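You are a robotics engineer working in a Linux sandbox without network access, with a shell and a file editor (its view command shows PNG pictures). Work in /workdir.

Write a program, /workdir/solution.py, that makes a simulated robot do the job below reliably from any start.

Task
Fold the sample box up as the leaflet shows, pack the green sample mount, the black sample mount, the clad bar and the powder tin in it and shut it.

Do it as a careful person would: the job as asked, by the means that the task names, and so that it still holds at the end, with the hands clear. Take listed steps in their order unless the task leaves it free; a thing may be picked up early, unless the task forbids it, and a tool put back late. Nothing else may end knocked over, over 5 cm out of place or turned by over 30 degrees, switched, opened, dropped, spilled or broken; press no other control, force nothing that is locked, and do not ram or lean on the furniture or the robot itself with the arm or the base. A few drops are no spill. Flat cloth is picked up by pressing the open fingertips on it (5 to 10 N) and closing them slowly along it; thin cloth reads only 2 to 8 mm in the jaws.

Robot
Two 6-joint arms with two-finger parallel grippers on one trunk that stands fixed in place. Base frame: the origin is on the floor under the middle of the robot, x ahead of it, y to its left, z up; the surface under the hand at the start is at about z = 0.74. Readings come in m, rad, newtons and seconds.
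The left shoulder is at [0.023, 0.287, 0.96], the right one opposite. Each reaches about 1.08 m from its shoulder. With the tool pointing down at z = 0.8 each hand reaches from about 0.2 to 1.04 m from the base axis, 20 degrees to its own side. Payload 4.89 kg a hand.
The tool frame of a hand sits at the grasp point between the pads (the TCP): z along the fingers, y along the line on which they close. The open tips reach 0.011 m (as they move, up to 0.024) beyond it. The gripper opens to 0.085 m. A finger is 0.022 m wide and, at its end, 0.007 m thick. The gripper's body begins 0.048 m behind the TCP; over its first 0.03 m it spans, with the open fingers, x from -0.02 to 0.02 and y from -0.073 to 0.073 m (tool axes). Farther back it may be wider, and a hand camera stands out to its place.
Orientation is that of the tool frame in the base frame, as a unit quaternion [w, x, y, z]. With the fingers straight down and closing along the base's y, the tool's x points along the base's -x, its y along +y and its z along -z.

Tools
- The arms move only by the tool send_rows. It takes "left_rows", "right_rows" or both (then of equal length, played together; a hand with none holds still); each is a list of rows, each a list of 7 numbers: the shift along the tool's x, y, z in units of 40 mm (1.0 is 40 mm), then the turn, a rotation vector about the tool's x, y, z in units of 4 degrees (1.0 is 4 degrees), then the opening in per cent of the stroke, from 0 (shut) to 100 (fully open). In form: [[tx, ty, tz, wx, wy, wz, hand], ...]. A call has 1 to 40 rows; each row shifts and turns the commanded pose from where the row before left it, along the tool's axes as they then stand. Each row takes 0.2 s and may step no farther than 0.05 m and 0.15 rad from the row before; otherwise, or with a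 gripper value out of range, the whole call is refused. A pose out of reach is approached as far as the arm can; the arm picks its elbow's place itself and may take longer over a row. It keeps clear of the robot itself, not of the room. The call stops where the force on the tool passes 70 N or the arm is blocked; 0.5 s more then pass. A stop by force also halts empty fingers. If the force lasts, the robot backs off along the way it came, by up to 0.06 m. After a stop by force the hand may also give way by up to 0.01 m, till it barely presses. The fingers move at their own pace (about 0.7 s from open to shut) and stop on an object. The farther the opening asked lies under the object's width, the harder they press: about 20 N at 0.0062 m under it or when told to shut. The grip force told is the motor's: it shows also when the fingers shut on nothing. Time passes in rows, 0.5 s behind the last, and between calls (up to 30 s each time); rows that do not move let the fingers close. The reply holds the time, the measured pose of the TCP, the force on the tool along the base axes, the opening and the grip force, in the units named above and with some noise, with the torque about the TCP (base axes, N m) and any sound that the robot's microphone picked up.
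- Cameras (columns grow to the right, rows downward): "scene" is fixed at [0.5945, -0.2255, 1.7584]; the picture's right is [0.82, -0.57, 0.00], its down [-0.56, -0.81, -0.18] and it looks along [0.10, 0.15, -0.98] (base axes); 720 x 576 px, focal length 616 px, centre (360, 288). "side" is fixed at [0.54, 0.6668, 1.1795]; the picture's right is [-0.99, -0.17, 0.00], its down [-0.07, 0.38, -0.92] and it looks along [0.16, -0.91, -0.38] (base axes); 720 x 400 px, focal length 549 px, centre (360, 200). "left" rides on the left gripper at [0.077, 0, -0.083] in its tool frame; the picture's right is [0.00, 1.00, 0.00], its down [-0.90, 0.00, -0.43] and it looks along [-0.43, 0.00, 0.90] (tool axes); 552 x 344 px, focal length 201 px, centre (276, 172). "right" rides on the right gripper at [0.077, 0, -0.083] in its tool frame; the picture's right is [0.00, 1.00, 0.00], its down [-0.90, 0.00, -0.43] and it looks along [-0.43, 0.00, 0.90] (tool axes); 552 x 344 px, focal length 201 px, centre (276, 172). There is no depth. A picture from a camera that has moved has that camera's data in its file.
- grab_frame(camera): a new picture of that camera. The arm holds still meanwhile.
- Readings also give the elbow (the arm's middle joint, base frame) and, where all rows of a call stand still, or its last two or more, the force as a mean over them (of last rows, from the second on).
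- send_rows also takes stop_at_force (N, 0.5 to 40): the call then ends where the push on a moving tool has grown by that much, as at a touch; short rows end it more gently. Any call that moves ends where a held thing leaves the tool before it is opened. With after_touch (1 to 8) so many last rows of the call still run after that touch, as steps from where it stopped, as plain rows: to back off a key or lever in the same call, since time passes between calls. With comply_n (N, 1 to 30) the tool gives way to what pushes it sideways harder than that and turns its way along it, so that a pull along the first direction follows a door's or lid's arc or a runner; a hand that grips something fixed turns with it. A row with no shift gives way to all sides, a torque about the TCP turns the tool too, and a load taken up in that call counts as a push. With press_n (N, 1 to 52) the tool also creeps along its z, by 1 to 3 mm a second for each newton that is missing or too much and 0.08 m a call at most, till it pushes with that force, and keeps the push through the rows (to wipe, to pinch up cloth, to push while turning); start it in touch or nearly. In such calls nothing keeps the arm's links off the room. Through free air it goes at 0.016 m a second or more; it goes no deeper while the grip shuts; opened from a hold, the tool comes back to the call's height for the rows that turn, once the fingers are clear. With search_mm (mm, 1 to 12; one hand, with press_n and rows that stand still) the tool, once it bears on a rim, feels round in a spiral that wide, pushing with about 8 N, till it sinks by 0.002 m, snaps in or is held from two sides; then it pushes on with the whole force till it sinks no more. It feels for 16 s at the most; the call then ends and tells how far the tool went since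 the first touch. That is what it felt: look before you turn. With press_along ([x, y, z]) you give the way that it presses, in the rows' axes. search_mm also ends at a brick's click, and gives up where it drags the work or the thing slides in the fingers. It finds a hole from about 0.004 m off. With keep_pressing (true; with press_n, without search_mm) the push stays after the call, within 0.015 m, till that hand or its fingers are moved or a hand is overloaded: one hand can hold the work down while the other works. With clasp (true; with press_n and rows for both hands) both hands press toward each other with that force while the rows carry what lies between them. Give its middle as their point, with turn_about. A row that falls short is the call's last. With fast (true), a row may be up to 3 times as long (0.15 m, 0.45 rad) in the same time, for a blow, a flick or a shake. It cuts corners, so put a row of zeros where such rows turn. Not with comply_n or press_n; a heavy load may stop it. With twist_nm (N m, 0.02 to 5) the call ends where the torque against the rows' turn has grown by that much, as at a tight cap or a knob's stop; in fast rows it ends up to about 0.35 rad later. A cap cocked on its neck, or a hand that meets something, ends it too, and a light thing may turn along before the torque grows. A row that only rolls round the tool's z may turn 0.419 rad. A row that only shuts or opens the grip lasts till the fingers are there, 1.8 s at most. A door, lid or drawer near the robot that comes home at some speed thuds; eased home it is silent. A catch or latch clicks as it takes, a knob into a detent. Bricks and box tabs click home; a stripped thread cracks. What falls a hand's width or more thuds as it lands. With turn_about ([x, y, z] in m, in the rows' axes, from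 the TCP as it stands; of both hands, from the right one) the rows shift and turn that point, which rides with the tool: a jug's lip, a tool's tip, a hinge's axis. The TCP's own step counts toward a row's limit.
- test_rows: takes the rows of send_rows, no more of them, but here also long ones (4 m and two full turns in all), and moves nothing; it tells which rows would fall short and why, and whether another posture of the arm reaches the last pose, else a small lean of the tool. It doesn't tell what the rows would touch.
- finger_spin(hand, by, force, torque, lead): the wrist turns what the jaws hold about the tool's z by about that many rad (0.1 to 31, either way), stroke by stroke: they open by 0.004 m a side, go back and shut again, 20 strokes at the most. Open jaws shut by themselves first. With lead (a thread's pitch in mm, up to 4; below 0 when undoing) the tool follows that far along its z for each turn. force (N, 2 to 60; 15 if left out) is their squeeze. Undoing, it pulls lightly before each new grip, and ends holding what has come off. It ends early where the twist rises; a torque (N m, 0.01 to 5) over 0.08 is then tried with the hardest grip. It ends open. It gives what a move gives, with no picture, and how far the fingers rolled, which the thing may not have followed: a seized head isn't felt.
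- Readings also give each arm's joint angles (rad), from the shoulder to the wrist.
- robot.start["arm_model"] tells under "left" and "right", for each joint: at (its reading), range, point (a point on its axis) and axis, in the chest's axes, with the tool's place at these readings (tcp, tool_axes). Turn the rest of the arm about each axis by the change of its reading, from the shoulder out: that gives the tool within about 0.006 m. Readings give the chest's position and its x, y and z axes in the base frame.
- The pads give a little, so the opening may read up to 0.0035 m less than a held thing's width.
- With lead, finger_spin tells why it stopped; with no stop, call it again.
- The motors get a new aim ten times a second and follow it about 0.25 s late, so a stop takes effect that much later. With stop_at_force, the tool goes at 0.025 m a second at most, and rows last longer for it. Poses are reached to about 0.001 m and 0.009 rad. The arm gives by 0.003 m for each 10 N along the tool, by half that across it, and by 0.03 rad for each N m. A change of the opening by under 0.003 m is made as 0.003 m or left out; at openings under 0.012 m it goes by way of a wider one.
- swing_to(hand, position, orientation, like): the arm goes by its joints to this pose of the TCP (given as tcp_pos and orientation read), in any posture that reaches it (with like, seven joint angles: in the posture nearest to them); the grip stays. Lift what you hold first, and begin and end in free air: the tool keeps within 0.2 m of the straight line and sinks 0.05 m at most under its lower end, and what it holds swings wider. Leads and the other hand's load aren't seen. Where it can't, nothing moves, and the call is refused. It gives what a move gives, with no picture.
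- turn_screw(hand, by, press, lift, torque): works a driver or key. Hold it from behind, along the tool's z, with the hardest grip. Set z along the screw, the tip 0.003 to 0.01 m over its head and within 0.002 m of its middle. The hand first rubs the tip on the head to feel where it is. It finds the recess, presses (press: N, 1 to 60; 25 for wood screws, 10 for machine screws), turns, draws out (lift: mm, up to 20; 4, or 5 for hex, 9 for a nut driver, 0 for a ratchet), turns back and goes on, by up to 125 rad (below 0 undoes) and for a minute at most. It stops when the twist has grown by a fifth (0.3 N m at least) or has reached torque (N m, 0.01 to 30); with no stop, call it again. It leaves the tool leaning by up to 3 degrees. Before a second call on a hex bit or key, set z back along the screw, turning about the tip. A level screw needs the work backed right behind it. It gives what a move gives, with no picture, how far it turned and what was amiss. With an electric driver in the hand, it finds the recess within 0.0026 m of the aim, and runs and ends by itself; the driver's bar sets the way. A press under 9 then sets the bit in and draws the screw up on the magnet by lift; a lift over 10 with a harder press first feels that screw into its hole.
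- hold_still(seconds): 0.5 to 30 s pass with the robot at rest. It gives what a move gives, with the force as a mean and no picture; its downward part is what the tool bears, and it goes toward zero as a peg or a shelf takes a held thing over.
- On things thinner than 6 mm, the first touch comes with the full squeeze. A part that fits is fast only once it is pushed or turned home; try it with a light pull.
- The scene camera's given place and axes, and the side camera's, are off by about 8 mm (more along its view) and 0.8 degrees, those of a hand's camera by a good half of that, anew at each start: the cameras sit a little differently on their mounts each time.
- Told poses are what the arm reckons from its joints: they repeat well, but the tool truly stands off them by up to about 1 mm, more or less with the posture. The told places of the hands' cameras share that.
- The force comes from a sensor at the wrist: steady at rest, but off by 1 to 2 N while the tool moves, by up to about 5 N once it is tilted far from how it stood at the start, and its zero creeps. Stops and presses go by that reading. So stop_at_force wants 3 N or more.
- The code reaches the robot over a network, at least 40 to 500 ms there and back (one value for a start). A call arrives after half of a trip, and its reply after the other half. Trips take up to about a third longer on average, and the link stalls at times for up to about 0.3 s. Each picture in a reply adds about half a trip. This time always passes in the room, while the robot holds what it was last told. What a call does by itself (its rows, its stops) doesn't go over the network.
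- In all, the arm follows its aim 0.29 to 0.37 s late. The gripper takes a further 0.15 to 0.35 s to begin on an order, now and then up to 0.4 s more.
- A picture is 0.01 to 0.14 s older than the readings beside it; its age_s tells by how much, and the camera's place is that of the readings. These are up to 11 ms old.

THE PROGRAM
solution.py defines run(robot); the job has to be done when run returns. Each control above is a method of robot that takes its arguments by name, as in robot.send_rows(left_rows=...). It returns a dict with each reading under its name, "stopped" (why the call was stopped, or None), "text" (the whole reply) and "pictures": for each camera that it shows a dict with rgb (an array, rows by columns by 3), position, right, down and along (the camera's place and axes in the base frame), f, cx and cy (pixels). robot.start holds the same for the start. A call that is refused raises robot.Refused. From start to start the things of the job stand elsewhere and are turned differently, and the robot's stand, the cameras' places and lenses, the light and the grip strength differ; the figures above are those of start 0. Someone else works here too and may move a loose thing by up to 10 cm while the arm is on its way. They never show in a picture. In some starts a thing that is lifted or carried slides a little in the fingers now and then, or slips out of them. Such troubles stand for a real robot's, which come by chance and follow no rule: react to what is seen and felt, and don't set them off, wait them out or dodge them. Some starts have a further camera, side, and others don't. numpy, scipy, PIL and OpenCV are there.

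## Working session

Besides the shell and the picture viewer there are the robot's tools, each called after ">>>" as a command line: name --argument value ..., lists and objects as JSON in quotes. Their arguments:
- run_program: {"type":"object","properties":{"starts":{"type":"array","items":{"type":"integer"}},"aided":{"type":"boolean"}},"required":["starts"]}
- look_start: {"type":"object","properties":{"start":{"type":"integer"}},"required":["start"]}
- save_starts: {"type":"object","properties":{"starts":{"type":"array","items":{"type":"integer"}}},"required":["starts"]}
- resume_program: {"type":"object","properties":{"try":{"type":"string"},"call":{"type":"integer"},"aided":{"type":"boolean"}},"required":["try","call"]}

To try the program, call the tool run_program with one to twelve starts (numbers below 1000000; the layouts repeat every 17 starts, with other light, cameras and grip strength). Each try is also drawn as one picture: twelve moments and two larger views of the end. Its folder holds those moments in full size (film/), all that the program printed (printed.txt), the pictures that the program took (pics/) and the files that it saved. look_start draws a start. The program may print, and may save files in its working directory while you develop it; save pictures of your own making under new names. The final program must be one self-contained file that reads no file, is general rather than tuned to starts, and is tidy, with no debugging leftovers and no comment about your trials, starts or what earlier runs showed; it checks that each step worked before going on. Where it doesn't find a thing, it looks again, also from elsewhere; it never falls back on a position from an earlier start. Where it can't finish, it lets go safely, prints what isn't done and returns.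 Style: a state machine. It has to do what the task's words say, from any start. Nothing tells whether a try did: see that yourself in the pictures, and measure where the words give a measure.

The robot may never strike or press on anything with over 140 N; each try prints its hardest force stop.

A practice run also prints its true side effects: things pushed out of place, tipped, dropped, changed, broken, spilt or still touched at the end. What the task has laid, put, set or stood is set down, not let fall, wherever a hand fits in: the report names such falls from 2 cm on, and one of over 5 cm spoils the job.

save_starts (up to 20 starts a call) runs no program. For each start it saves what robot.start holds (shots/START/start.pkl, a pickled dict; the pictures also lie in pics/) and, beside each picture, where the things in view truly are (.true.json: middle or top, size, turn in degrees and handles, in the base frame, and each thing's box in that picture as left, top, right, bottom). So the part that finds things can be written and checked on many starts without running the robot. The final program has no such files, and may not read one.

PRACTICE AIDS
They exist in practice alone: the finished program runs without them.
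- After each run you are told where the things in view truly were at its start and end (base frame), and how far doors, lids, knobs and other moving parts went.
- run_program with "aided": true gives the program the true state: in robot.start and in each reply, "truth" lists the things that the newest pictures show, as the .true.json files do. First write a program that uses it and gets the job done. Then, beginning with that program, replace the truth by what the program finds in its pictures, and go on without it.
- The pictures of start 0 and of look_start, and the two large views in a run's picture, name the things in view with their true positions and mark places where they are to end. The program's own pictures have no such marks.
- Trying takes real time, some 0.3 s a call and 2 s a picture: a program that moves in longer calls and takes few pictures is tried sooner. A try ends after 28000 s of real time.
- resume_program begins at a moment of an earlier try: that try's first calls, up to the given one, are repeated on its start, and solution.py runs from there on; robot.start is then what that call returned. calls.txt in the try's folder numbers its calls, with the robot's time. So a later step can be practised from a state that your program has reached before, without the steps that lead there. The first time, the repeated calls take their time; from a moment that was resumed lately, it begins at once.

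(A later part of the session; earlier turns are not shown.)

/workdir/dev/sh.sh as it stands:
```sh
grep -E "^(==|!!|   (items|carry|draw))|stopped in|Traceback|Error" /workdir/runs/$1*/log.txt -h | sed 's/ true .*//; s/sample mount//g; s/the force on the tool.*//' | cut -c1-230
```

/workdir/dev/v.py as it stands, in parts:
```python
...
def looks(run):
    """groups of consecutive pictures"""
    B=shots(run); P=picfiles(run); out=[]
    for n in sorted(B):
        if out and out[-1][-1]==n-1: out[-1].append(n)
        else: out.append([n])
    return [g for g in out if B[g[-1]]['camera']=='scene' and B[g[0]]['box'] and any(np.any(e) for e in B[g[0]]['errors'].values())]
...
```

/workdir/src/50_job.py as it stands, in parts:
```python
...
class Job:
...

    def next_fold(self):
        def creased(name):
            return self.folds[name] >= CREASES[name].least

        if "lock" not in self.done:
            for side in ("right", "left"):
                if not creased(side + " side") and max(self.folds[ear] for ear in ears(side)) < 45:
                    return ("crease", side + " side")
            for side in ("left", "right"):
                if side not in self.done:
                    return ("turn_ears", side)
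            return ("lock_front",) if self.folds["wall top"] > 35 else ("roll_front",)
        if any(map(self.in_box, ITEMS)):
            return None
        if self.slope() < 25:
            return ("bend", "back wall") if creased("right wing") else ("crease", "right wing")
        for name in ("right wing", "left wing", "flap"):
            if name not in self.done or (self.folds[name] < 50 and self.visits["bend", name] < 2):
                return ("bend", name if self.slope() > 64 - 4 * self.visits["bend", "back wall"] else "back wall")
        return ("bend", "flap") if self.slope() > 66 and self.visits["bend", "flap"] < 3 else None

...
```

```bash
cd /workdir && grep -A40 '^!! pack green' runs/089_start243/log.txt | grep -E "items|==|carry" | cut -c1-200; sh dev/sh.sh 089 | grep -E "^(==|!!)" | awk '{print $4,$5,$6,$7}' | sed 's/ box.*//' | sort | uniq -c | sort -rn | head -40; grep -hE "look#.* fl " runs/089*/log.txt | cut -c1-150
```

```text
   items#660 scene powde [ 807. -469.    0.] miss 1.0 clad  [ 568.5 -440.5  141. ] miss 2.9 black [713.   61.5   0. ] miss 1.1 green [699.5 204.    0. ] miss 2.5
== after #660 next ('pack', 'green sample mount') box [ 596.2 -148.6    3.2] cpu 79 true rfe:90 iw:87 wt:92 fw:89 rs:90 bw:36 rbe:90 ls:89 lbe:89 lfe:90 lw:66 l:20 lf:67 rw:66
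   items#662 scene powde [ 807. -469.    0.] miss 1.0 clad  [ 569. -441.  141.] miss 3.2 black [713.   61.5   0. ] miss 1.1 green [699.5 204.    0. ] miss 2.5
   carry green sample mount ('left', 40, 180, 0) [ 570.2 -115.9    3.3]
      @ carry:1851 carry:2099 3
      @ carry:1852 carry:2099 7
      @ carry:1853 carry:2099 5
      @ carry:1858 carry:2099 23
     14 next ('place', 'crease', 'right
     10 next ('pack', 'clad bar')
      8 next ('pack', 'powder tin')
      7 next ('pack', 'green ')
      7 next ('bend', 'flap')
      7 next ('bend', 'back wall')
      6 next None
      6 next ('turn_ears', 'right')
      6 next ('turn_ears', 'left')
      6 next ('survey',)
      6 next ('squeeze_flap',)
      6 next ('shut',)
      6 next ('roll_front',)
      6 next ('pack', 'black ')
      6 next ('lock_front',)
      6 next ('crease', 'right wing')
      6 next ('crease', 'right side')
      6 next ('crease', 'left side')
      6 next ('bend', 'right wing')
      6 next ('bend', 'left wing')
      6 is folded, packed and
      5 next ('park', 'black ')
      2 next ('place', 'pack', 'green
      1 next ('park', 'green ')
      1 next ('park', 'clad bar')
      1 : the fingers came
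   look#736 match 0.76 doubt 0.11 moved [-0.4 -0.1] 0.3 miss [-0.8  0.1] -0.3 bw 38/45 l 17/18 fl 64/None
   look#948 match 0.80 doubt 0.10 moved [ 0.2 -0.3] -0.1 miss [-0.3 -0.5] 0.2 bw 47/38 l 19/19 fl 98/None
   look#1032 match 0.81 doubt 0.08 moved [-1.9  4. ] -0.2 miss [0.  0.4] 0.0 bw 90/91 l 92/91 fl 90/None lw 88/87 rw 89/87
   look#711 match 0.69 doubt 0.12 moved [-0.6 -0.2] 0.5 miss [-0.5 -0.5] 0.0 bw 38/44 l 17/20 fl 64/None
   look#897 match 0.80 doubt 0.11 moved [ 0.5 -0.2] -0.0 miss [-0.7 -0.3] 0.1 bw 46/37 l 23/24 fl 98/None
   look#981 match 0.81 doubt 0.09 moved [-1.   1.8] -0.6 miss [-0.7  0.6] 0.5 bw 89/87 l 93/92 fl 63/None lw 76/87 rw 78/87
   look#640 match 0.80 doubt 0.09 moved [-0.5  0.4] 0.1 miss [-0.8 -0.6] 0.2 bw 36/46 l 19/20 fl 65/None
   look#867 match 0.82 doubt 0.09 moved [ 0.2 -0.4] -0.0 miss [-0.7 -1. ] 0.2 bw 46/36 l 25/25 fl 103/None
   look#950 match 0.83 doubt 0.07 moved [-0.4  1.7] -0.8 miss [-0.8 -0.3] -0.6 bw 90/91 l 93/92 fl 65/None lw 78/87 rw 78/87
   look#673 match 0.78 doubt 0.10 moved [0.6 0.7] 0.4 miss [0.2 0.7] 0.0 bw 36/48 l 20/22 fl 63/None
   look#860 match 0.85 doubt 0.09 moved [ 0.3 -0.5] -0.3 miss [-0.6  0.4] -0.3 bw 49/34 l 22/23 fl 99/None
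   look#945 match 0.79 doubt 0.07 moved [-1.2  2.4] -0.3 miss [0.  0.5] -0.6 bw 92/91 l 91/92 fl 63/None lw 78/87 rw 88/87
   look#646 match 0.82 doubt 0.10 moved [-0.5  0.5] -0.0 miss [-1.4 -0.1] -0.5 bw 37/46 l 18/19 fl 65/None
   look#829 match 0.75 doubt 0.10 moved [ 0.1 -0.1] -0.1 miss [-1.1 -0.2] 0.4 bw 49/37 l 19/21 fl 99/None
   look#913 match 0.82 doubt 0.07 moved [-1.5  2.1] -0.1 miss [-0.6 -0.1] 0.3 bw 89/91 l 93/92 fl 61/None lw 83/87 rw 88/87
   look#667 match 0.86 doubt 0.12 moved [-0.7  1.4] 0.1 miss [-0.8 -0.3] -0.1 bw 39/46 l 15/21 fl 45/None
   look#762 match 0.88 doubt 0.12 moved [-0.5  0.7] 0.3 miss [-1.  -0.2] -0.1 bw 36/32 l 18/24 fl 45/None
   look#949 match 0.91 doubt 0.11 moved [ 0.3 -0.1] -0.0 miss [-0.8 -0.2] -0.1 bw 45/32 l 25/26 fl 100/None
   look#1035 match 0.80 doubt 0.08 moved [-1.7  1.7] -0.1 miss [-0.7 -0.4] -0.3 bw 90/85 l 93/92 fl 85/None lw 78/87 rw 83/87
```

```bash
cd /workdir && python3 - <<'E'
p='src/50_job.py'; s=open(p).read()
old='''    def next_fold(self):
'''
new='''    def next_fold(self):
        """The next step of the folding. A lid panel that was felt to bend twice counts, however it looks."""
'''
assert old in s
s=s.replace(old,new); open(p,'w').write(s)
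E
python3 dev/build.py final && awk 'length>120' solution.py; cp solution.py dev/final_v11.py; rm -rf src_v11; cp -r src src_v11; md5sum solution.py; diff dev/final_v10.py solution.py
```

```text
0757b1cfbb37fb4580ac9beee74695a4  solution.py
1199a1200
>         """The next step of the folding. A lid panel that was felt to bend twice counts, however it looks."""
1216,1217c1217,1218
<             if name not in self.done or self.folds[name] < 50:
<                 return ("bend", name if self.slope() > 60 else "back wall")
---
>             if name not in self.done or (self.folds[name] < 50 and self.visits["bend", name] < 2):
>                 return ("bend", name if self.slope() > 64 - 4 * self.visits["bend", "back wall"] else "back wall")
1549c1550,1551
<         def at(end, angle, gap=0.0, z=20.0, step=10.0):
---
>         def at(end, angle, gap=0.0, up=0.0, step=10.0):
>             """Early in the swing the finger pushes low down, or the side would lean in and the ear jam on the card."""
1551,1552c1553,1555
<             off = CARD / 2 + gap + 7 * abs(across[0]) + 11 * abs(across[1])
<             return self.at(vec(73 * end, 91.5 * s, z) + 33 * along + off * across, axes, step=step)
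---
>             off, early = CARD / 2 + gap + 7 * abs(across[0]) + 11 * abs(across[1]), ramp(angle, 120, 20)
>             point = vec(73 * end, 91.5 * s, 20 - 9 * early + up) + 33 * along + off * across
>             return self.at(point, down(90 * s, 15 * early, bearing(across)), step=step)
1560c1563
<                 hands.move(hand, at(end, start, 12, 65, 40))
---
>                 hands.move(hand, at(end, start, 12, 54, 40))
1564c1567
<                 hands.move(hand, *[at(end, angle, step=15) for angle in (130, 100, 70)], at(end, 70, z=65, step=20))
---
>                 hands.move(hand, *[at(end, angle, step=15) for angle in (130, 100, 70)], at(end, 70, up=50, step=20))
```

>>> run_program --starts '[253,254,255,256,257,258,259,260,261,262,263,264]'

```text
start 253: the program ran to its end; ended at 1203 s after 527 calls; force stops 0; side effects: none; picture: runs/090_start253/film.png
truly, at the start (base frame, m): sample box middle [0.731, -0.257, 0.741], turned -82.0 degrees; green sample mount middle [0.647, -0.032, 0.75], turned 92.0 degrees; sample box inside top [0.733, -0.256, 0.743], turned -82.0 degrees; black sample mount middle [0.864, -0.048, 0.75], turned -61.0 degrees; clad bar middle [0.973, -0.405, 0.749], turned -41.0 degrees; powder tin middle [0.588, -0.436, 0.752], turned 143.0 degrees; sample box right front ear middle [0.649, -0.38, 0.741], turned to 0.0 degrees (shut 90.0, open 0.0); sample box inner wall middle [0.591, -0.275, 0.741], turned to 0.0 degrees (shut 90.0, open 0.0); sample box wall top middle [0.613, -0.272, 0.741], turned to 0.0 degrees (shut 90.0, open 0.0); sample box front wall middle [0.636, -0.269, 0.741], turned to -0.0 degrees (shut 90.0, open 0.0); outer cone middle [0.78, 0.265, 0.876], turned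 -90.0 degrees; sample box right side middle [0.746, -0.367, 0.741], turned to 0.0 degrees (shut 90.0, open 0.0); union nut middle [0.78, 0.265, 0.839], turned -90.0 degrees; sample box left front ear middle [0.62, -0.16, 0.741], turned to 0.0 degrees (shut 90.0, open 0.0); sample box right back ear middle [0.84, -0.354, 0.741], turned to 0.0 degrees (shut 90.0, open 0.0); sample box left side middle [0.716, -0.146, 0.741], turned to 0.0 degrees (shut 90.0, open 0.0)
truly, at the end (base frame, m): sample box middle [0.641, -0.15, 0.741], turned -85.0 degrees; green sample mount middle [0.611, -0.119, 0.753], turned 97.0 degrees; sample box inside top [0.642, -0.15, 0.743], turned -85.0 degrees; black sample mount middle [0.665, -0.113, 0.753], turned -56.0 degrees; clad bar middle [0.674, -0.183, 0.752], turned -85.0 degrees; powder tin middle [0.619, -0.185, 0.755], turned 147.0 degrees; sample box right front ear middle [0.573, -0.223, 0.761], turned to 89.5 degrees (shut 90.0, open 0.0); sample box wall top middle [0.567, -0.156, 0.78], turned to 93.0 degrees (shut 90.0, open 0.0); sample box front wall middle [0.564, -0.157, 0.761], turned to 89.2 degrees (shut 90.0, open 0.0); sample box inner wall middle [0.571, -0.156, 0.761], turned to 86.0 degrees (shut 90.0, open 0.0); sample box lid flap middle [0.577, -0.156, 0.758], turned to 97.8 degrees (shut 90.0, open 0.0); sample box right side middle [0.648, -0.242, 0.761], turned to 89.7 degrees (shut 90.0, open 0.0); sample box right lid wing middle [0.651, -0.238, 0.762], turned to 87.1 degrees (shut 90.0, open 0.0); sample box left front ear middle [0.562, -0.089, 0.761], turned to 89.5 degrees (shut 90.0, open 0.0)
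truly, parts that move: sample box right front ear turns from 90 (shut) to 0 (open) degrees: 0 at the start, -50.7 to 154.1 on the way, 89.5 at the end; sample box inner wall turns from 90 (shut) to 0 (open) degrees: 0 at the start, -0.1 to 109.4 on the way, 86 at the end; sample box wall top turns from 90 (shut) to 0 (open) degrees: 0 at the start, -0.5 to 98.8 on the way, 93 at the end; sample box front wall turns from 90 (shut) to 0 (open) degrees: -0 at the start, -0 to 90.8 on the way, 89.2 at the end; sample box right side turns from 90 (shut) to 0 (open) degrees: 0 at the start, -0.1 to 152.1 on the way, 89.7 at the end; sample box left front ear turns from 90 (shut) to 0 (open) degrees: 0 at the start, -41.1 to 151.3 on the way, 89.5 at the end; sample box right back ear turns from 90 (shut) to 0 (open) degrees: 0 at the start, -50.7 to 153.5 on the way, 90 at the end; sample box left side turns from 90 (shut) to 0 (open) degrees: 0 at the start, -0.2 to 149.5 on the way, 89.4 at the end
The box is folded, packed and shut.

start 254: the program ran to its end; ended at 1042 s after 465 calls; force stops 0; side effects: none; picture: runs/090_start254/film.png
truly, at the start (base frame, m): sample box middle [0.736, -0.145, 0.742], turned -63.0 degrees; green sample mount middle [0.562, 0.043, 0.75], turned -142.0 degrees; sample box inside top [0.737, -0.144, 0.743], turned -63.0 degrees; black sample mount middle [0.679, 0.062, 0.75], turned 71.0 degrees; clad bar middle [0.722, -0.374, 0.749], turned -3.0 degrees; powder tin middle [0.616, -0.359, 0.752], turned 1.0 degrees; outer cone middle [0.73, 0.315, 0.876], turned -90.0 degrees; sample box left side middle [0.686, -0.046, 0.742], turned to -0.0 degrees (shut 90.0, open 0.0); union nut middle [0.73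, 0.315, 0.839], turned -90.0 degrees; sample box left front ear middle [0.599, -0.09, 0.742], turned to -0.0 degrees (shut 90.0, open 0.0); sample box left back ear middle [0.771, -0.003, 0.742], turned to 0.0 degrees (shut 90.0, open 0.0); scrap tray middle [0.81, 0.16, 0.752], turned -90.0 degrees; sample box left lid wing middle [0.86, 0.031, 0.741], turned to 0.0 degrees (shut 90.0, open 0.0); sample box inner wall middle [0.609, -0.209, 0.742], turned to 0.0 degrees (shut 90.0, open 0.0); sample box front wall middle [0.65, -0.188, 0.742], turned to -0.0 degrees (shut 90.0, open 0.0); sample box back wall middle [0.822, -0.102, 0.742], turned to -0.1 degrees (shut 90.0, open 0.0)
truly, at the end (base frame, m): sample box middle [0.592, -0.144, 0.741], turned -85.0 degrees; green sample mount middle [0.563, -0.113, 0.753], turned -137.0 degrees; sample box inside top [0.594, -0.144, 0.743], turned -85.0 degrees; black sample mount middle [0.618, -0.108, 0.753], turned 133.0 degrees; clad bar middle [0.627, -0.174, 0.752], turned -85.0 degrees; powder tin middle [0.573, -0.178, 0.755], turned 6.0 degrees; sample box right front ear middle [0.525, -0.218, 0.761], turned to 89.5 degrees (shut 90.0, open 0.0); sample box wall top middle [0.519, -0.151, 0.78], turned to 89.9 degrees (shut 90.0, open 0.0); sample box front wall middle [0.516, -0.151, 0.761], turned to 89.2 degrees (shut 90.0, open 0.0); sample box inner wall middle [0.523, -0.15, 0.761], turned to 89.0 degrees (shut 90.0, open 0.0); sample box lid flap middle [0.53, -0.15, 0.758], turned to 101.6 degrees (shut 90.0, open 0.0); sample box right side middle [0.601, -0.236, 0.761], turned to 89.4 degrees (shut 90.0, open 0.0); sample box right lid wing middle [0.603, -0.231, 0.762], turned to 87.1 degrees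 (shut 90.0, open 0.0); sample box left front ear middle [0.513, -0.083, 0.761], turned to 89.5 degrees (shut 90.0, open 0.0); sample box lid middle [0.597, -0.144, 0.777], turned to 92.3 degrees (shut 90.0, open 0.0); outer cone middle [0.73, 0.315, 0.876], turned -90.0 degrees
truly, parts that move: sample box left side turns from 90 (shut) to 0 (open) degrees: -0 at the start, -0.1 to 148.1 on the way, 89.3 at the end; sample box left front ear turns from 90 (shut) to 0 (open) degrees: -0 at the start, -35.1 to 154.5 on the way, 89.5 at the end; sample box left back ear turns from 90 (shut) to 0 (open) degrees: 0 at the start, -35 to 154.5 on the way, 90 at the end; sample box left lid wing turns from 90 (shut) to 0 (open) degrees: 0 at the start, 0 to 123.5 on the way, 87.1 at the end; sample box inner wall turns from 90 (shut) to 0 (open) degrees: 0 at the start, -0.4 to 108.8 on the way, 89 at the end; sample box front wall turns from 90 (shut) to 0 (open) degrees: -0 at the start, -0 to 90.7 on the way, 89.2 at the end; sample box back wall turns from 90 (shut) to 0 (open) degrees: -0.1 at the start, -0.3 to 90.6 on the way, 90.6 at the end; sample box wall top turns from 90 (shut) to 0 (open) degrees: 0 at the start, -0.5 to 98.4 on the way, 89.9 at the end
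pack black sample mount: the black sample mount slipped out of the fingers
The box is folded, packed and shut.

start 255: the program ran to its end; ended at 979 s after 433 calls; force stops 0; side effects: none; picture: runs/090_start255/film.png
truly, at the start (base frame, m): sample box middle [0.695, -0.121, 0.741], turned -82.0 degrees; green sample mount middle [0.625, 0.067, 0.75], turned -18.0 degrees; sample box inside top [0.696, -0.121, 0.743], turned -82.0 degrees; black sample mount middle [0.674, 0.137, 0.75], turned 79.0 degrees; clad bar middle [0.644, -0.393, 0.749], turned -89.0 degrees; powder tin middle [0.897, -0.357, 0.752], turned -131.0 degrees; sample box left front ear middle [0.584, -0.024, 0.741], turned to 0.0 degrees (shut 90.0, open 0.0); sample box left side middle [0.68, -0.011, 0.741], turned to 0.0 degrees (shut 90.0, open 0.0); outer cone middle [0.73, 0.315, 0.876], turned -90.0 degrees; union nut middle [0.73, 0.315, 0.839], turned -90.0 degrees; sample box wall top middle [0.577, -0.137, 0.741], turned to 0.0 degrees (shut 90.0, open 0.0); sample box front wall middle [0.599, -0.134, 0.741], turned to -0.0 degrees (shut 90.0, open 0.0); sample box inner wall middle [0.554, -0.14, 0.741], turned to 0.0 degrees (shut 90.0, open 0.0); sample box right front ear middle [0.613, -0.244, 0.741], turned to 0.0 degrees (shut 90.0, open 0.0); sample box left back ear middle [0.775, 0.001, 0.741], turned to 0.0 degrees (shut 90.0, open 0.0); scrap tray middle [0.81, 0.16, 0.752], turned -90.0 degrees
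truly, at the end (base frame, m): sample box middle [0.6, -0.142, 0.741], turned -86.0 degrees; green sample mount middle [0.572, -0.109, 0.753], turned -14.0 degrees; sample box inside top [0.601, -0.142, 0.743], turned -86.0 degrees; black sample mount middle [0.625, -0.105, 0.753], turned 82.0 degrees; clad bar middle [0.633, -0.172, 0.752], turned -86.0 degrees; powder tin middle [0.579, -0.175, 0.755], turned -128.0 degrees; sample box right front ear middle [0.531, -0.214, 0.761], turned to 89.5 degrees (shut 90.0, open 0.0); sample box wall top middle [0.526, -0.147, 0.78], turned to 91.7 degrees (shut 90.0, open 0.0); sample box front wall middle [0.523, -0.147, 0.761], turned to 89.2 degrees (shut 90.0, open 0.0); sample box inner wall middle [0.53, -0.147, 0.761], turned to 87.3 degrees (shut 90.0, open 0.0); sample box lid flap middle [0.536, -0.147, 0.76], turned to 98.3 degrees (shut 90.0, open 0.0); sample box right side middle [0.606, -0.233, 0.761], turned to 89.5 degrees (shut 90.0, open 0.0); sample box right lid wing middle [0.609, -0.229, 0.763], turned to 87.1 degrees (shut 90.0, open 0.0); sample box left front ear middle [0.521, -0.08, 0.761], turned to 89.5 degrees (shut 90.0, open 0.0); sample box lid middle [0.604, -0.141, 0.778], turned to 91.7 degrees (shut 90.0, open 0.0); outer cone middle [0.73, 0.315, 0.876], turned -90.0 degrees
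truly, parts that move: sample box left front ear turns from 90 (shut) to 0 (open) degrees: 0 at the start, -39.8 to 155.1 on the way, 89.5 at the end; sample box left side turns from 90 (shut) to 0 (open) degrees: 0 at the start, -0.1 to 149.2 on the way, 89.3 at the end; sample box wall top turns from 90 (shut) to 0 (open) degrees: 0 at the start, -0.6 to 98.6 on the way, 91.7 at the end; sample box front wall turns from 90 (shut) to 0 (open) degrees: -0 at the start, -0 to 90.7 on the way, 89.2 at the end; sample box inner wall turns from 90 (shut) to 0 (open) degrees: 0 at the start, -0.5 to 109.7 on the way, 87.3 at the end; sample box right front ear turns from 90 (shut) to 0 (open) degrees: 0 at the start, -47.4 to 152.2 on the way, 89.5 at the end; sample box left back ear turns from 90 (shut) to 0 (open) degrees: 0 at the start, -39.8 to 152.7 on the way, 90 at the end; sample box right side turns from 90 (shut) to 0 (open) degrees: 0 at the start, -0.1 to 151.1 on the way, 89.5 at the end
The box is folded, packed and shut.

start 256: the program ran to its end; ended at 1091 s after 461 calls; force stops 0; side effects: none; picture: runs/090_start256/film.png
truly, at the start (base frame, m): sample box middle [0.729, -0.149, 0.741], turned -88.0 degrees; green sample mount middle [0.554, 0.079, 0.75], turned -97.0 degrees; sample box inside top [0.731, -0.149, 0.743], turned -88.0 degrees; black sample mount middle [0.697, 0.046, 0.75], turned -138.0 degrees; clad bar middle [0.612, -0.364, 0.749], turned -38.0 degrees; powder tin middle [0.926, -0.352, 0.752], turned -149.0 degrees; outer cone middle [0.73, 0.315, 0.876], turned -90.0 degrees; sample box left front ear middle [0.628, -0.042, 0.741], turned to 0.0 degrees (shut 90.0, open 0.0); union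 nut middle [0.73, 0.315, 0.839], turned -90.0 degrees; sample box left side middle [0.725, -0.038, 0.741], turned to 0.0 degrees (shut 90.0, open 0.0); sample box right front ear middle [0.636, -0.263, 0.741], turned to 0.0 degrees (shut 90.0, open 0.0); scrap tray middle [0.81, 0.16, 0.752], turned -90.0 degrees; sample box right side middle [0.733, -0.26, 0.741], turned to 0.0 degrees (shut 90.0, open 0.0); sample box left back ear middle [0.821, -0.035, 0.741], turned to 0.0 degrees (shut 90.0, open 0.0); sample box front wall middle [0.633, -0.153, 0.741], turned to -0.0 degrees (shut 90.0, open 0.0); sample box wall top middle [0.61, -0.153, 0.741], turned to 0.0 degrees (shut 90.0, open 0.0)
truly, at the end (base frame, m): sample box middle [0.594, -0.143, 0.741], turned -85.0 degrees; green sample mount middle [0.565, -0.113, 0.753], turned -92.0 degrees; sample box inside top [0.595, -0.143, 0.743], turned -85.0 degrees; black sample mount middle [0.619, -0.108, 0.753], turned -134.0 degrees; clad bar middle [0.629, -0.173, 0.752], turned -85.0 degrees; powder tin middle [0.574, -0.179, 0.755], turned -144.0 degrees; sample box right front ear middle [0.527, -0.217, 0.761], turned to 89.5 degrees (shut 90.0, open 0.0); sample box wall top middle [0.52, -0.15, 0.781], turned to 87.6 degrees (shut 90.0, open 0.0); sample box front wall middle [0.517, -0.15, 0.761], turned to 89.2 degrees (shut 90.0, open 0.0); sample box inner wall middle [0.524, -0.15, 0.762], turned to 91.4 degrees (shut 90.0, open 0.0); sample box lid flap middle [0.53, -0.149, 0.761], turned to 99.7 degrees (shut 90.0, open 0.0); sample box right side middle [0.602, -0.235, 0.761], turned to 89.5 degrees (shut 90.0, open 0.0); sample box right lid wing middle [0.604, -0.231, 0.764], turned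 to 87.1 degrees (shut 90.0, open 0.0); sample box left front ear middle [0.515, -0.083, 0.761], turned to 89.5 degrees (shut 90.0, open 0.0); sample box lid middle [0.598, -0.143, 0.778], turned to 91.1 degrees (shut 90.0, open 0.0); outer cone middle [0.73, 0.315, 0.876], turned -90.0 degrees
truly, parts that move: sample box left front ear turns from 90 (shut) to 0 (open) degrees: 0 at the start, -41.6 to 154.3 on the way, 89.5 at the end; sample box left side turns from 90 (shut) to 0 (open) degrees: 0 at the start, -0.1 to 149.6 on the way, 89.4 at the end; sample box right front ear turns from 90 (shut) to 0 (open) degrees: 0 at the start, -47.4 to 152.7 on the way, 89.5 at the end; sample box right side turns from 90 (shut) to 0 (open) degrees: 0 at the start, -0.1 to 151.1 on the way, 89.5 at the end; sample box left back ear turns from 90 (shut) to 0 (open) degrees: 0 at the start, -41.5 to 153.5 on the way, 90 at the end; sample box front wall turns from 90 (shut) to 0 (open) degrees: -0 at the start, -0 to 90.8 on the way, 89.2 at the end; sample box wall top turns from 90 (shut) to 0 (open) degrees: 0 at the start, -0.5 to 98.7 on the way, 87.6 at the end; sample box inner wall turns from 90 (shut) to 0 (open) degrees: 0 at the start, -0.4 to 109.2 on the way, 91.4 at the end
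The box is folded, packed and shut.

start 257: the program ran to its end; ended at 1197 s after 542 calls; force stops 0; side effects: none; picture: runs/090_start257/film.png
truly, at the start (base frame, m): sample box middle [0.758, -0.213, 0.741], turned -112.0 degrees; green sample mount middle [0.767, 0.147, 0.75], turned 21.0 degrees; sample box inside top [0.759, -0.214, 0.743], turned -112.0 degrees; black sample mount middle [0.692, -0.015, 0.75], turned -55.0 degrees; clad bar middle [0.675, -0.387, 0.749], turned -23.0 degrees; powder tin middle [0.852, -0.468, 0.752], turned -11.0 degrees; sample box right side middle [0.715, -0.316, 0.741], turned to 0.0 degrees (shut 90.0, open 0.0); sample box right front ear middle [0.625, -0.279, 0.741], turned to 0.0 degrees (shut 90.0, open 0.0); sample box right back ear middle [0.804, -0.352, 0.741], turned to 0.0 degrees (shut 90.0, open 0.0); sample box front wall middle [0.669, -0.177, 0.741], turned to -0.0 degrees (shut 90.0, open 0.0); sample box wall top middle [0.648, -0.168, 0.741], turned to 0.0 degrees (shut 90.0, open 0.0); outer cone middle [0.78, 0.265, 0.876], turned -90.0 degrees; sample box inner wall middle [0.627, -0.159, 0.741], turned to 0.0 degrees (shut 90.0, open 0.0); sample box right lid wing middle [0.895, -0.38, 0.741], turned to 0.0 degrees (shut 90.0, open 0.0); sample box left front ear middle [0.71, -0.074, 0.741], turned to 0.0 degrees (shut 90.0, open 0.0); sample box back wall middle [0.847, -0.25, 0.741], turned to -0.0 degrees (shut 90.0, open 0.0)
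truly, at the end (base frame, m): sample box middle [0.642, -0.147, 0.741], turned -87.0 degrees; green sample mount middle [0.615, -0.114, 0.753], turned -6.0 degrees; sample box inside top [0.644, -0.147, 0.743], turned -87.0 degrees; black sample mount middle [0.67, -0.112, 0.753], turned -53.0 degrees; clad bar middle [0.676, -0.178, 0.752], turned -87.0 degrees; powder tin middle [0.622, -0.181, 0.755], turned -8.0 degrees; sample box right front ear middle [0.573, -0.219, 0.761], turned to 89.5 degrees (shut 90.0, open 0.0); sample box wall top middle [0.569, -0.152, 0.78], turned to 91.4 degrees (shut 90.0, open 0.0); sample box front wall middle [0.566, -0.152, 0.761], turned to 89.2 degrees (shut 90.0, open 0.0); sample box inner wall middle [0.573, -0.151, 0.761], turned to 87.5 degrees (shut 90.0, open 0.0); sample box lid flap middle [0.578, -0.151, 0.758], turned to 96.8 degrees (shut 90.0, open 0.0); sample box right side middle [0.648, -0.239, 0.761], turned to 89.3 degrees (shut 90.0, open 0.0); sample box right lid wing middle [0.65, -0.235, 0.762], turned to 87.1 degrees (shut 90.0, open 0.0); sample box left front ear middle [0.565, -0.084, 0.761], turned to 89.5 degrees (shut 90.0, open 0.0)
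truly, parts that move: sample box right side turns from 90 (shut) to 0 (open) degrees: 0 at the start, -0.1 to 148 on the way, 89.3 at the end; sample box right front ear turns from 90 (shut) to 0 (open) degrees: 0 at the start, -34.8 to 149.9 on the way, 89.5 at the end; sample box right back ear turns from 90 (shut) to 0 (open) degrees: 0 at the start, -34.7 to 153.2 on the way, 90 at the end; sample box front wall turns from 90 (shut) to 0 (open) degrees: -0 at the start, -0 to 90.7 on the way, 89.2 at the end; sample box wall top turns from 90 (shut) to 0 (open) degrees: 0 at the start, -0.4 to 98.3 on the way, 91.4 at the end; sample box inner wall turns from 90 (shut) to 0 (open) degrees: 0 at the start, -0.2 to 109.2 on the way, 87.5 at the end; sample box right lid wing turns from 90 (shut) to 0 (open) degrees: 0 at the start, 0 to 123.7 on the way, 87.1 at the end; sample box left front ear turns from 90 (shut) to 0 (open) degrees: 0 at the start, -41.4 to 155.3 on the way, 89.5 at the end
park black sample mount: the black sample mount is not between the fingers
The box is folded, packed and shut.

start 258: the program ran to its end; ended at 1170 s after 490 calls; force stops 0; side effects: none; picture: runs/090_start258/film.png
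truly, at the start (base frame, m): sample box middle [0.736, -0.228, 0.741], turned -83.0 degrees; green sample mount middle [0.597, 0.034, 0.75], turned 178.0 degrees; sample box inside top [0.738, -0.228, 0.743], turned -83.0 degrees; black sample mount middle [0.647, -0.044, 0.75], turned -179.0 degrees; clad bar middle [0.672, -0.482, 0.749], turned -129.0 degrees; powder tin middle [0.882, -0.448, 0.752], turned 118.0 degrees; outer cone middle [0.78, 0.215, 0.876], turned -90.0 degrees; union nut middle [0.78, 0.215, 0.839], turned -90.0 degrees; sample box left front ear middle [0.626, -0.129, 0.741], turned to 0.0 degrees (shut 90.0, open 0.0); sample box left side middle [0.723, -0.118, 0.741], turned to 0.0 degrees (shut 90.0, open 0.0); scrap tray middle [0.86, 0.06, 0.752], turned -90.0 degrees; sample box left back ear middle [0.818, -0.107, 0.741], turned to 0.0 degrees (shut 90.0, open 0.0); sample box right front ear middle [0.652, -0.35, 0.741], turned to 0.0 degrees (shut 90.0, open 0.0); burnt lens middle [0.75, 0.355, 0.748], turned -90.0 degrees; sample box front wall middle [0.641, -0.239, 0.741], turned to -0.0 degrees (shut 90.0, open 0.0); sample box wall top middle [0.618, -0.242, 0.741], turned to 0.0 degrees (shut 90.0, open 0.0)
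truly, at the end (base frame, m): sample box middle [0.642, -0.186, 0.741], turned -85.0 degrees; green sample mount middle [0.614, -0.155, 0.753], turned -178.0 degrees; sample box inside top [0.644, -0.186, 0.743], turned -85.0 degrees; black sample mount middle [0.669, -0.149, 0.753], turned -169.0 degrees; clad bar middle [0.676, -0.218, 0.752], turned -85.0 degrees; powder tin middle [0.622, -0.221, 0.755], turned 123.0 degrees; sample box right front ear middle [0.575, -0.259, 0.761], turned to 89.5 degrees (shut 90.0, open 0.0); sample box wall top middle [0.569, -0.192, 0.78], turned to 89.5 degrees (shut 90.0, open 0.0); sample box front wall middle [0.566, -0.192, 0.761], turned to 89.2 degrees (shut 90.0, open 0.0); sample box inner wall middle [0.573, -0.192, 0.761], turned to 89.4 degrees (shut 90.0, open 0.0); sample box lid flap middle [0.579, -0.191, 0.759], turned to 100.1 degrees (shut 90.0, open 0.0); sample box left front ear middle [0.564, -0.125, 0.761], turned to 89.5 degrees (shut 90.0, open 0.0); sample box right side middle [0.65, -0.277, 0.761], turned to 89.3 degrees (shut 90.0, open 0.0); sample box right lid wing middle [0.652, -0.273, 0.763], turned to 87.1 degrees (shut 90.0, open 0.0); sample box lid middle [0.647, -0.185, 0.777], turned to 91.9 degrees (shut 90.0, open 0.0)
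truly, parts that move: sample box left front ear turns from 90 (shut) to 0 (open) degrees: 0 at the start, -36.8 to 152.9 on the way, 89.5 at the end; sample box left side turns from 90 (shut) to 0 (open) degrees: 0 at the start, -0.1 to 148.5 on the way, 89.2 at the end; sample box left back ear turns from 90 (shut) to 0 (open) degrees: 0 at the start, -36.7 to 153.2 on the way, 90 at the end; sample box right front ear turns from 90 (shut) to 0 (open) degrees: 0 at the start, -41.6 to 153.8 on the way, 89.5 at the end; sample box front wall turns from 90 (shut) to 0 (open) degrees: -0 at the start, -0 to 90.7 on the way, 89.2 at the end; sample box wall top turns from 90 (shut) to 0 (open) degrees: 0 at the start, -0.6 to 98.1 on the way, 89.5 at the end; sample box inner wall turns from 90 (shut) to 0 (open) degrees: 0 at the start, -0.6 to 108.8 on the way, 89.4 at the end; sample box right side turns from 90 (shut) to 0 (open) degrees: 0 at the start, 0 to 149.7 on the way, 89.3 at the end
The box is folded, packed and shut.

start 259: the program ran to its end; ended at 1084 s after 536 calls; force stops 0; side effects: none; picture: runs/090_start259/film.png
truly, at the start (base frame, m): sample box middle [0.664, -0.212, 0.742], turned 88.0 degrees; green sample mount middle [0.588, 0.11, 0.75], turned 97.0 degrees; sample box inside top [0.663, -0.212, 0.743], turned 88.0 degrees; black sample mount middle [0.634, -0.017, 0.75], turned -150.0 degrees; clad bar middle [0.612, -0.418, 0.749], turned -68.0 degrees; powder tin middle [0.741, -0.423, 0.752], turned -152.0 degrees; outer cone middle [0.63, 0.265, 0.876], turned -90.0 degrees; union nut middle [0.63, 0.265, 0.839], turned -90.0 degrees; sample box left back ear middle [0.566, -0.32, 0.742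], turned to 0.0 degrees (shut 90.0, open 0.0); sample box left lid wing middle [0.472, -0.308, 0.741], turned to 0.0 degrees (shut 90.0, open 0.0); scrap tray middle [0.71, 0.11, 0.752], turned -90.0 degrees; sample box left side middle [0.661, -0.323, 0.742], turned to -0.0 degrees (shut 90.0, open 0.0); sample box right back ear middle [0.572, -0.098, 0.742], turned to 0.0 degrees (shut 90.0, open 0.0); sample box right lid wing middle [0.477, -0.105, 0.741], turned to 0.0 degrees (shut 90.0, open 0.0); sample box right side middle [0.667, -0.101, 0.742], turned to -0.0 degrees (shut 90.0, open 0.0); sample box back wall middle [0.568, -0.209, 0.742], turned to -0.1 degrees (shut 90.0, open 0.0)
truly, at the end (base frame, m): sample box middle [0.517, -0.142, 0.741], turned -88.0 degrees; green sample mount middle [0.49, -0.111, 0.753], turned 99.0 degrees; sample box inside top [0.518, -0.142, 0.743], turned -88.0 degrees; black sample mount middle [0.546, -0.109, 0.753], turned -148.0 degrees; clad bar middle [0.55, -0.176, 0.752], turned -87.0 degrees; powder tin middle [0.496, -0.176, 0.755], turned -149.0 degrees; sample box right front ear middle [0.446, -0.212, 0.761], turned to 89.5 degrees (shut 90.0, open 0.0); sample box wall top middle [0.443, -0.144, 0.78], turned to 89.9 degrees (shut 90.0, open 0.0); sample box right side middle [0.52, -0.233, 0.761], turned to 89.3 degrees (shut 90.0, open 0.0); sample box right lid wing middle [0.523, -0.229, 0.762], turned to 87.1 degrees (shut 90.0, open 0.0); sample box front wall middle [0.44, -0.144, 0.761], turned to 89.2 degrees (shut 90.0, open 0.0); sample box inner wall middle [0.447, -0.144, 0.761], turned to 89.1 degrees (shut 90.0, open 0.0); sample box lid flap middle [0.453, -0.144, 0.759], turned to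 99.9 degrees (shut 90.0, open 0.0); outer cone middle [0.63, 0.265, 0.876], turned -90.0 degrees; union nut middle [0.63, 0.265, 0.839], turned -90.0 degrees; burnt lens middle [0.6, 0.405, 0.748], turned -90.0 degrees
truly, parts that move: sample box left back ear turns from 90 (shut) to 0 (open) degrees: 0 at the start, -39.9 to 152.9 on the way, 90 at the end; sample box left lid wing turns from 90 (shut) to 0 (open) degrees: 0 at the start, 0 to 123.8 on the way, 87.1 at the end; sample box left side turns from 90 (shut) to 0 (open) degrees: -0 at the start, -0.1 to 149.2 on the way, 89.3 at the end; sample box right back ear turns from 90 (shut) to 0 (open) degrees: 0 at the start, -42.6 to 155.1 on the way, 90.2 at the end; sample box right lid wing turns from 90 (shut) to 0 (open) degrees: 0 at the start, 0 to 123.3 on the way, 87.1 at the end; sample box right side turns from 90 (shut) to 0 (open) degrees: -0 at the start, -0.2 to 149.9 on the way, 89.3 at the end; sample box back wall turns from 90 (shut) to 0 (open) degrees: -0.1 at the start, -0.3 to 86.6 on the way, 86.6 at the end; sample box lid flap turns from 90 (shut) to 0 (open) degrees: -0 at the start, -0.3 to 168.5 on the way, 99.9 at the end
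The box is folded, packed and shut.

start 260: the program ran to its end; ended at 1264 s after 508 calls; force stops 0; side effects: none; picture: runs/090_start260/film.png
truly, at the start (base frame, m): sample box middle [0.685, -0.215, 0.742], turned -109.0 degrees; green sample mount middle [0.681, 0.153, 0.75], turned 27.0 degrees; sample box inside top [0.687, -0.215, 0.743], turned -109.0 degrees; black sample mount middle [0.825, -0.027, 0.75], turned -129.0 degrees; clad bar middle [0.57, -0.438, 0.749], turned 141.0 degrees; powder tin middle [0.808, -0.469, 0.752], turned 65.0 degrees; outer cone middle [0.73, 0.315, 0.876], turned -90.0 degrees; sample box left front ear middle [0.629, -0.078, 0.742], turned to -0.0 degrees (shut 90.0, open 0.0); union nut middle [0.73, 0.315, 0.839], turned -90.0 degrees; scrap tray middle [0.81, 0.16, 0.752], turned -90.0 degrees; sample box left side middle [0.722, -0.11, 0.742], turned to -0.0 degrees (shut 90.0, open 0.0); sample box right front ear middle [0.557, -0.287, 0.742], turned to -0.0 degrees (shut 90.0, open 0.0); sample box right side middle [0.649, -0.32, 0.742], turned to -0.0 degrees (shut 90.0, open 0.0); sample box inner wall middle [0.551, -0.168, 0.742], turned to 0.0 degrees (shut 90.0, open 0.0); sample box wall top middle [0.573, -0.176, 0.742], turned to 0.0 degrees (shut 90.0, open 0.0); sample box front wall middle [0.594, -0.183, 0.742], turned to -0.0 degrees (shut 90.0, open 0.0)
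truly, at the end (base frame, m): sample box middle [0.601, -0.146, 0.741], turned -87.0 degrees; green sample mount middle [0.573, -0.113, 0.753], turned 31.0 degrees; sample box inside top [0.602, -0.146, 0.743], turned -87.0 degrees; black sample mount middle [0.628, -0.111, 0.753], turned -126.0 degrees; clad bar middle [0.634, -0.177, 0.752], turned 93.0 degrees; powder tin middle [0.58, -0.181, 0.755], turned 64.0 degrees; sample box right front ear middle [0.53, -0.217, 0.761], turned to 89.5 degrees (shut 90.0, open 0.0); sample box wall top middle [0.527, -0.15, 0.78], turned to 91.5 degrees (shut 90.0, open 0.0); sample box front wall middle [0.524, -0.15, 0.761], turned to 89.2 degrees (shut 90.0, open 0.0); sample box inner wall middle [0.531, -0.149, 0.761], turned to 87.5 degrees (shut 90.0, open 0.0); sample box lid flap middle [0.537, -0.149, 0.759], turned to 97.1 degrees (shut 90.0, open 0.0); sample box right side middle [0.605, -0.238, 0.761], turned to 89.6 degrees (shut 90.0, open 0.0); sample box right lid wing middle [0.607, -0.234, 0.763], turned to 87.1 degrees (shut 90.0, open 0.0); sample box left front ear middle [0.524, -0.082, 0.761], turned to 89.5 degrees (shut 90.0, open 0.0); sample box lid middle [0.605, -0.146, 0.777], turned to 91.9 degrees (shut 90.0, open 0.0); outer cone middle [0.73, 0.315, 0.876], turned -90.0 degrees
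truly, parts that move: sample box left front ear turns from 90 (shut) to 0 (open) degrees: -0 at the start, -43.6 to 154.9 on the way, 89.5 at the end; sample box left side turns from 90 (shut) to 0 (open) degrees: -0 at the start, -0.1 to 150.2 on the way, 89.5 at the end; sample box right front ear turns from 90 (shut) to 0 (open) degrees: -0 at the start, -46.3 to 151.6 on the way, 89.5 at the end; sample box right side turns from 90 (shut) to 0 (open) degrees: -0 at the start, -0.1 to 150.8 on the way, 89.6 at the end; sample box inner wall turns from 90 (shut) to 0 (open) degrees: 0 at the start, -0.6 to 109.5 on the way, 87.5 at the end; sample box wall top turns from 90 (shut) to 0 (open) degrees: 0 at the start, -0.5 to 98.7 on the way, 91.5 at the end; sample box front wall turns from 90 (shut) to 0 (open) degrees: -0 at the start, -0 to 90.8 on the way, 89.2 at the end; sample box right back ear turns from 90 (shut) to 0 (open) degrees: 0 at the start, -46.2 to 152.5 on the way, 90 at the end
pack green sample mount: the green sample mount is not between the fingers
pack powder tin: the powder tin slipped out of the fingers
The box is folded, packed and shut.

start 261: the program ran to its end; ended at 1087 s after 457 calls; force stops 0; side effects: none; picture: runs/090_start261/film.png
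truly, at the start (base frame, m): sample box middle [0.663, -0.213, 0.741], turned -69.0 degrees; green sample mount middle [0.594, 0.042, 0.75], turned 85.0 degrees; sample box inside top [0.664, -0.212, 0.743], turned -69.0 degrees; black sample mount middle [0.682, 0.036, 0.75], turned -111.0 degrees; clad bar middle [0.732, -0.418, 0.749], turned 112.0 degrees; powder tin middle [0.63, -0.446, 0.752], turned 78.0 degrees; sample box right front ear middle [0.612, -0.352, 0.741], turned to 0.0 degrees (shut 90.0, open 0.0); sample box right side middle [0.703, -0.317, 0.741], turned to 0.0 degrees (shut 90.0, open 0.0); sample box wall top middle [0.552, -0.257, 0.741], turned to -0.0 degrees (shut 90.0, open 0.0); sample box inner wall middle [0.531, -0.265, 0.741], turned to 0.0 degrees (shut 90.0, open 0.0); sample box front wall middle [0.573, -0.248, 0.741], turned to -0.0 degrees (shut 90.0, open 0.0); outer cone middle [0.73, 0.265, 0.876], turned -90.0 degrees; sample box left side middle [0.622, -0.11, 0.741], turned to 0.0 degrees (shut 90.0, open 0.0); sample box right back ear middle [0.792, -0.281, 0.741], turned to 0.0 degrees (shut 90.0, open 0.0); sample box left front ear middle [0.532, -0.145, 0.741], turned to 0.0 degrees (shut 90.0, open 0.0); union nut middle [0.73, 0.265, 0.839], turned -90.0 degrees
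truly, at the end (base frame, m): sample box middle [0.595, -0.153, 0.741], turned -84.0 degrees; green sample mount middle [0.567, -0.123, 0.753], turned 91.0 degrees; sample box inside top [0.597, -0.153, 0.743], turned -84.0 degrees; black sample mount middle [0.62, -0.117, 0.753], turned -105.0 degrees; clad bar middle [0.63, -0.182, 0.752], turned 96.0 degrees; powder tin middle [0.574, -0.188, 0.755], turned 85.0 degrees; sample box right front ear middle [0.53, -0.228, 0.761], turned to 89.5 degrees (shut 90.0, open 0.0); sample box wall top middle [0.522, -0.161, 0.781], turned to 88.6 degrees (shut 90.0, open 0.0); sample box front wall middle [0.519, -0.161, 0.761], turned to 89.2 degrees (shut 90.0, open 0.0); sample box inner wall middle [0.526, -0.161, 0.761], turned to 90.4 degrees (shut 90.0, open 0.0); sample box lid flap middle [0.532, -0.16, 0.759], turned to 99.5 degrees (shut 90.0, open 0.0); sample box right side middle [0.605, -0.244, 0.761], turned to 89.3 degrees (shut 90.0, open 0.0); sample box right lid wing middle [0.608, -0.24, 0.762], turned to 87.1 degrees (shut 90.0, open 0.0); sample box left front ear middle [0.515, -0.094, 0.761], turned to 89.5 degrees (shut 90.0, open 0.0); sample box lid middle [0.6, -0.153, 0.777], turned to 92.1 degrees (shut 90.0, open 0.0); outer cone middle [0.73, 0.265, 0.876], turned -90.0 degrees
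truly, parts that move: sample box right front ear turns from 90 (shut) to 0 (open) degrees: 0 at the start, -39.6 to 151.2 on the way, 89.5 at the end; sample box right side turns from 90 (shut) to 0 (open) degrees: 0 at the start, 0 to 149.2 on the way, 89.3 at the end; sample box wall top turns from 90 (shut) to 0 (open) degrees: -0 at the start, -0.5 to 98.3 on the way, 88.6 at the end; sample box inner wall turns from 90 (shut) to 0 (open) degrees: 0 at the start, -0.4 to 108.7 on the way, 90.4 at the end; sample box front wall turns from 90 (shut) to 0 (open) degrees: -0 at the start, -0 to 90.7 on the way, 89.2 at the end; sample box left side turns from 90 (shut) to 0 (open) degrees: 0 at the start, -0.1 to 149.2 on the way, 89.4 at the end; sample box right back ear turns from 90 (shut) to 0 (open) degrees: 0 at the start, -39.5 to 153.8 on the way, 90.1 at the end; sample box left front ear turns from 90 (shut) to 0 (open) degrees: 0 at the start, -39.9 to 151.7 on the way, 89.5 at the end
pack clad bar: the clad bar is not between the fingers
The box is folded, packed and shut.

start 262: the program ran to its end; ended at 1067 s after 456 calls; force stops 0; side effects: none; picture: runs/090_start262/film.png
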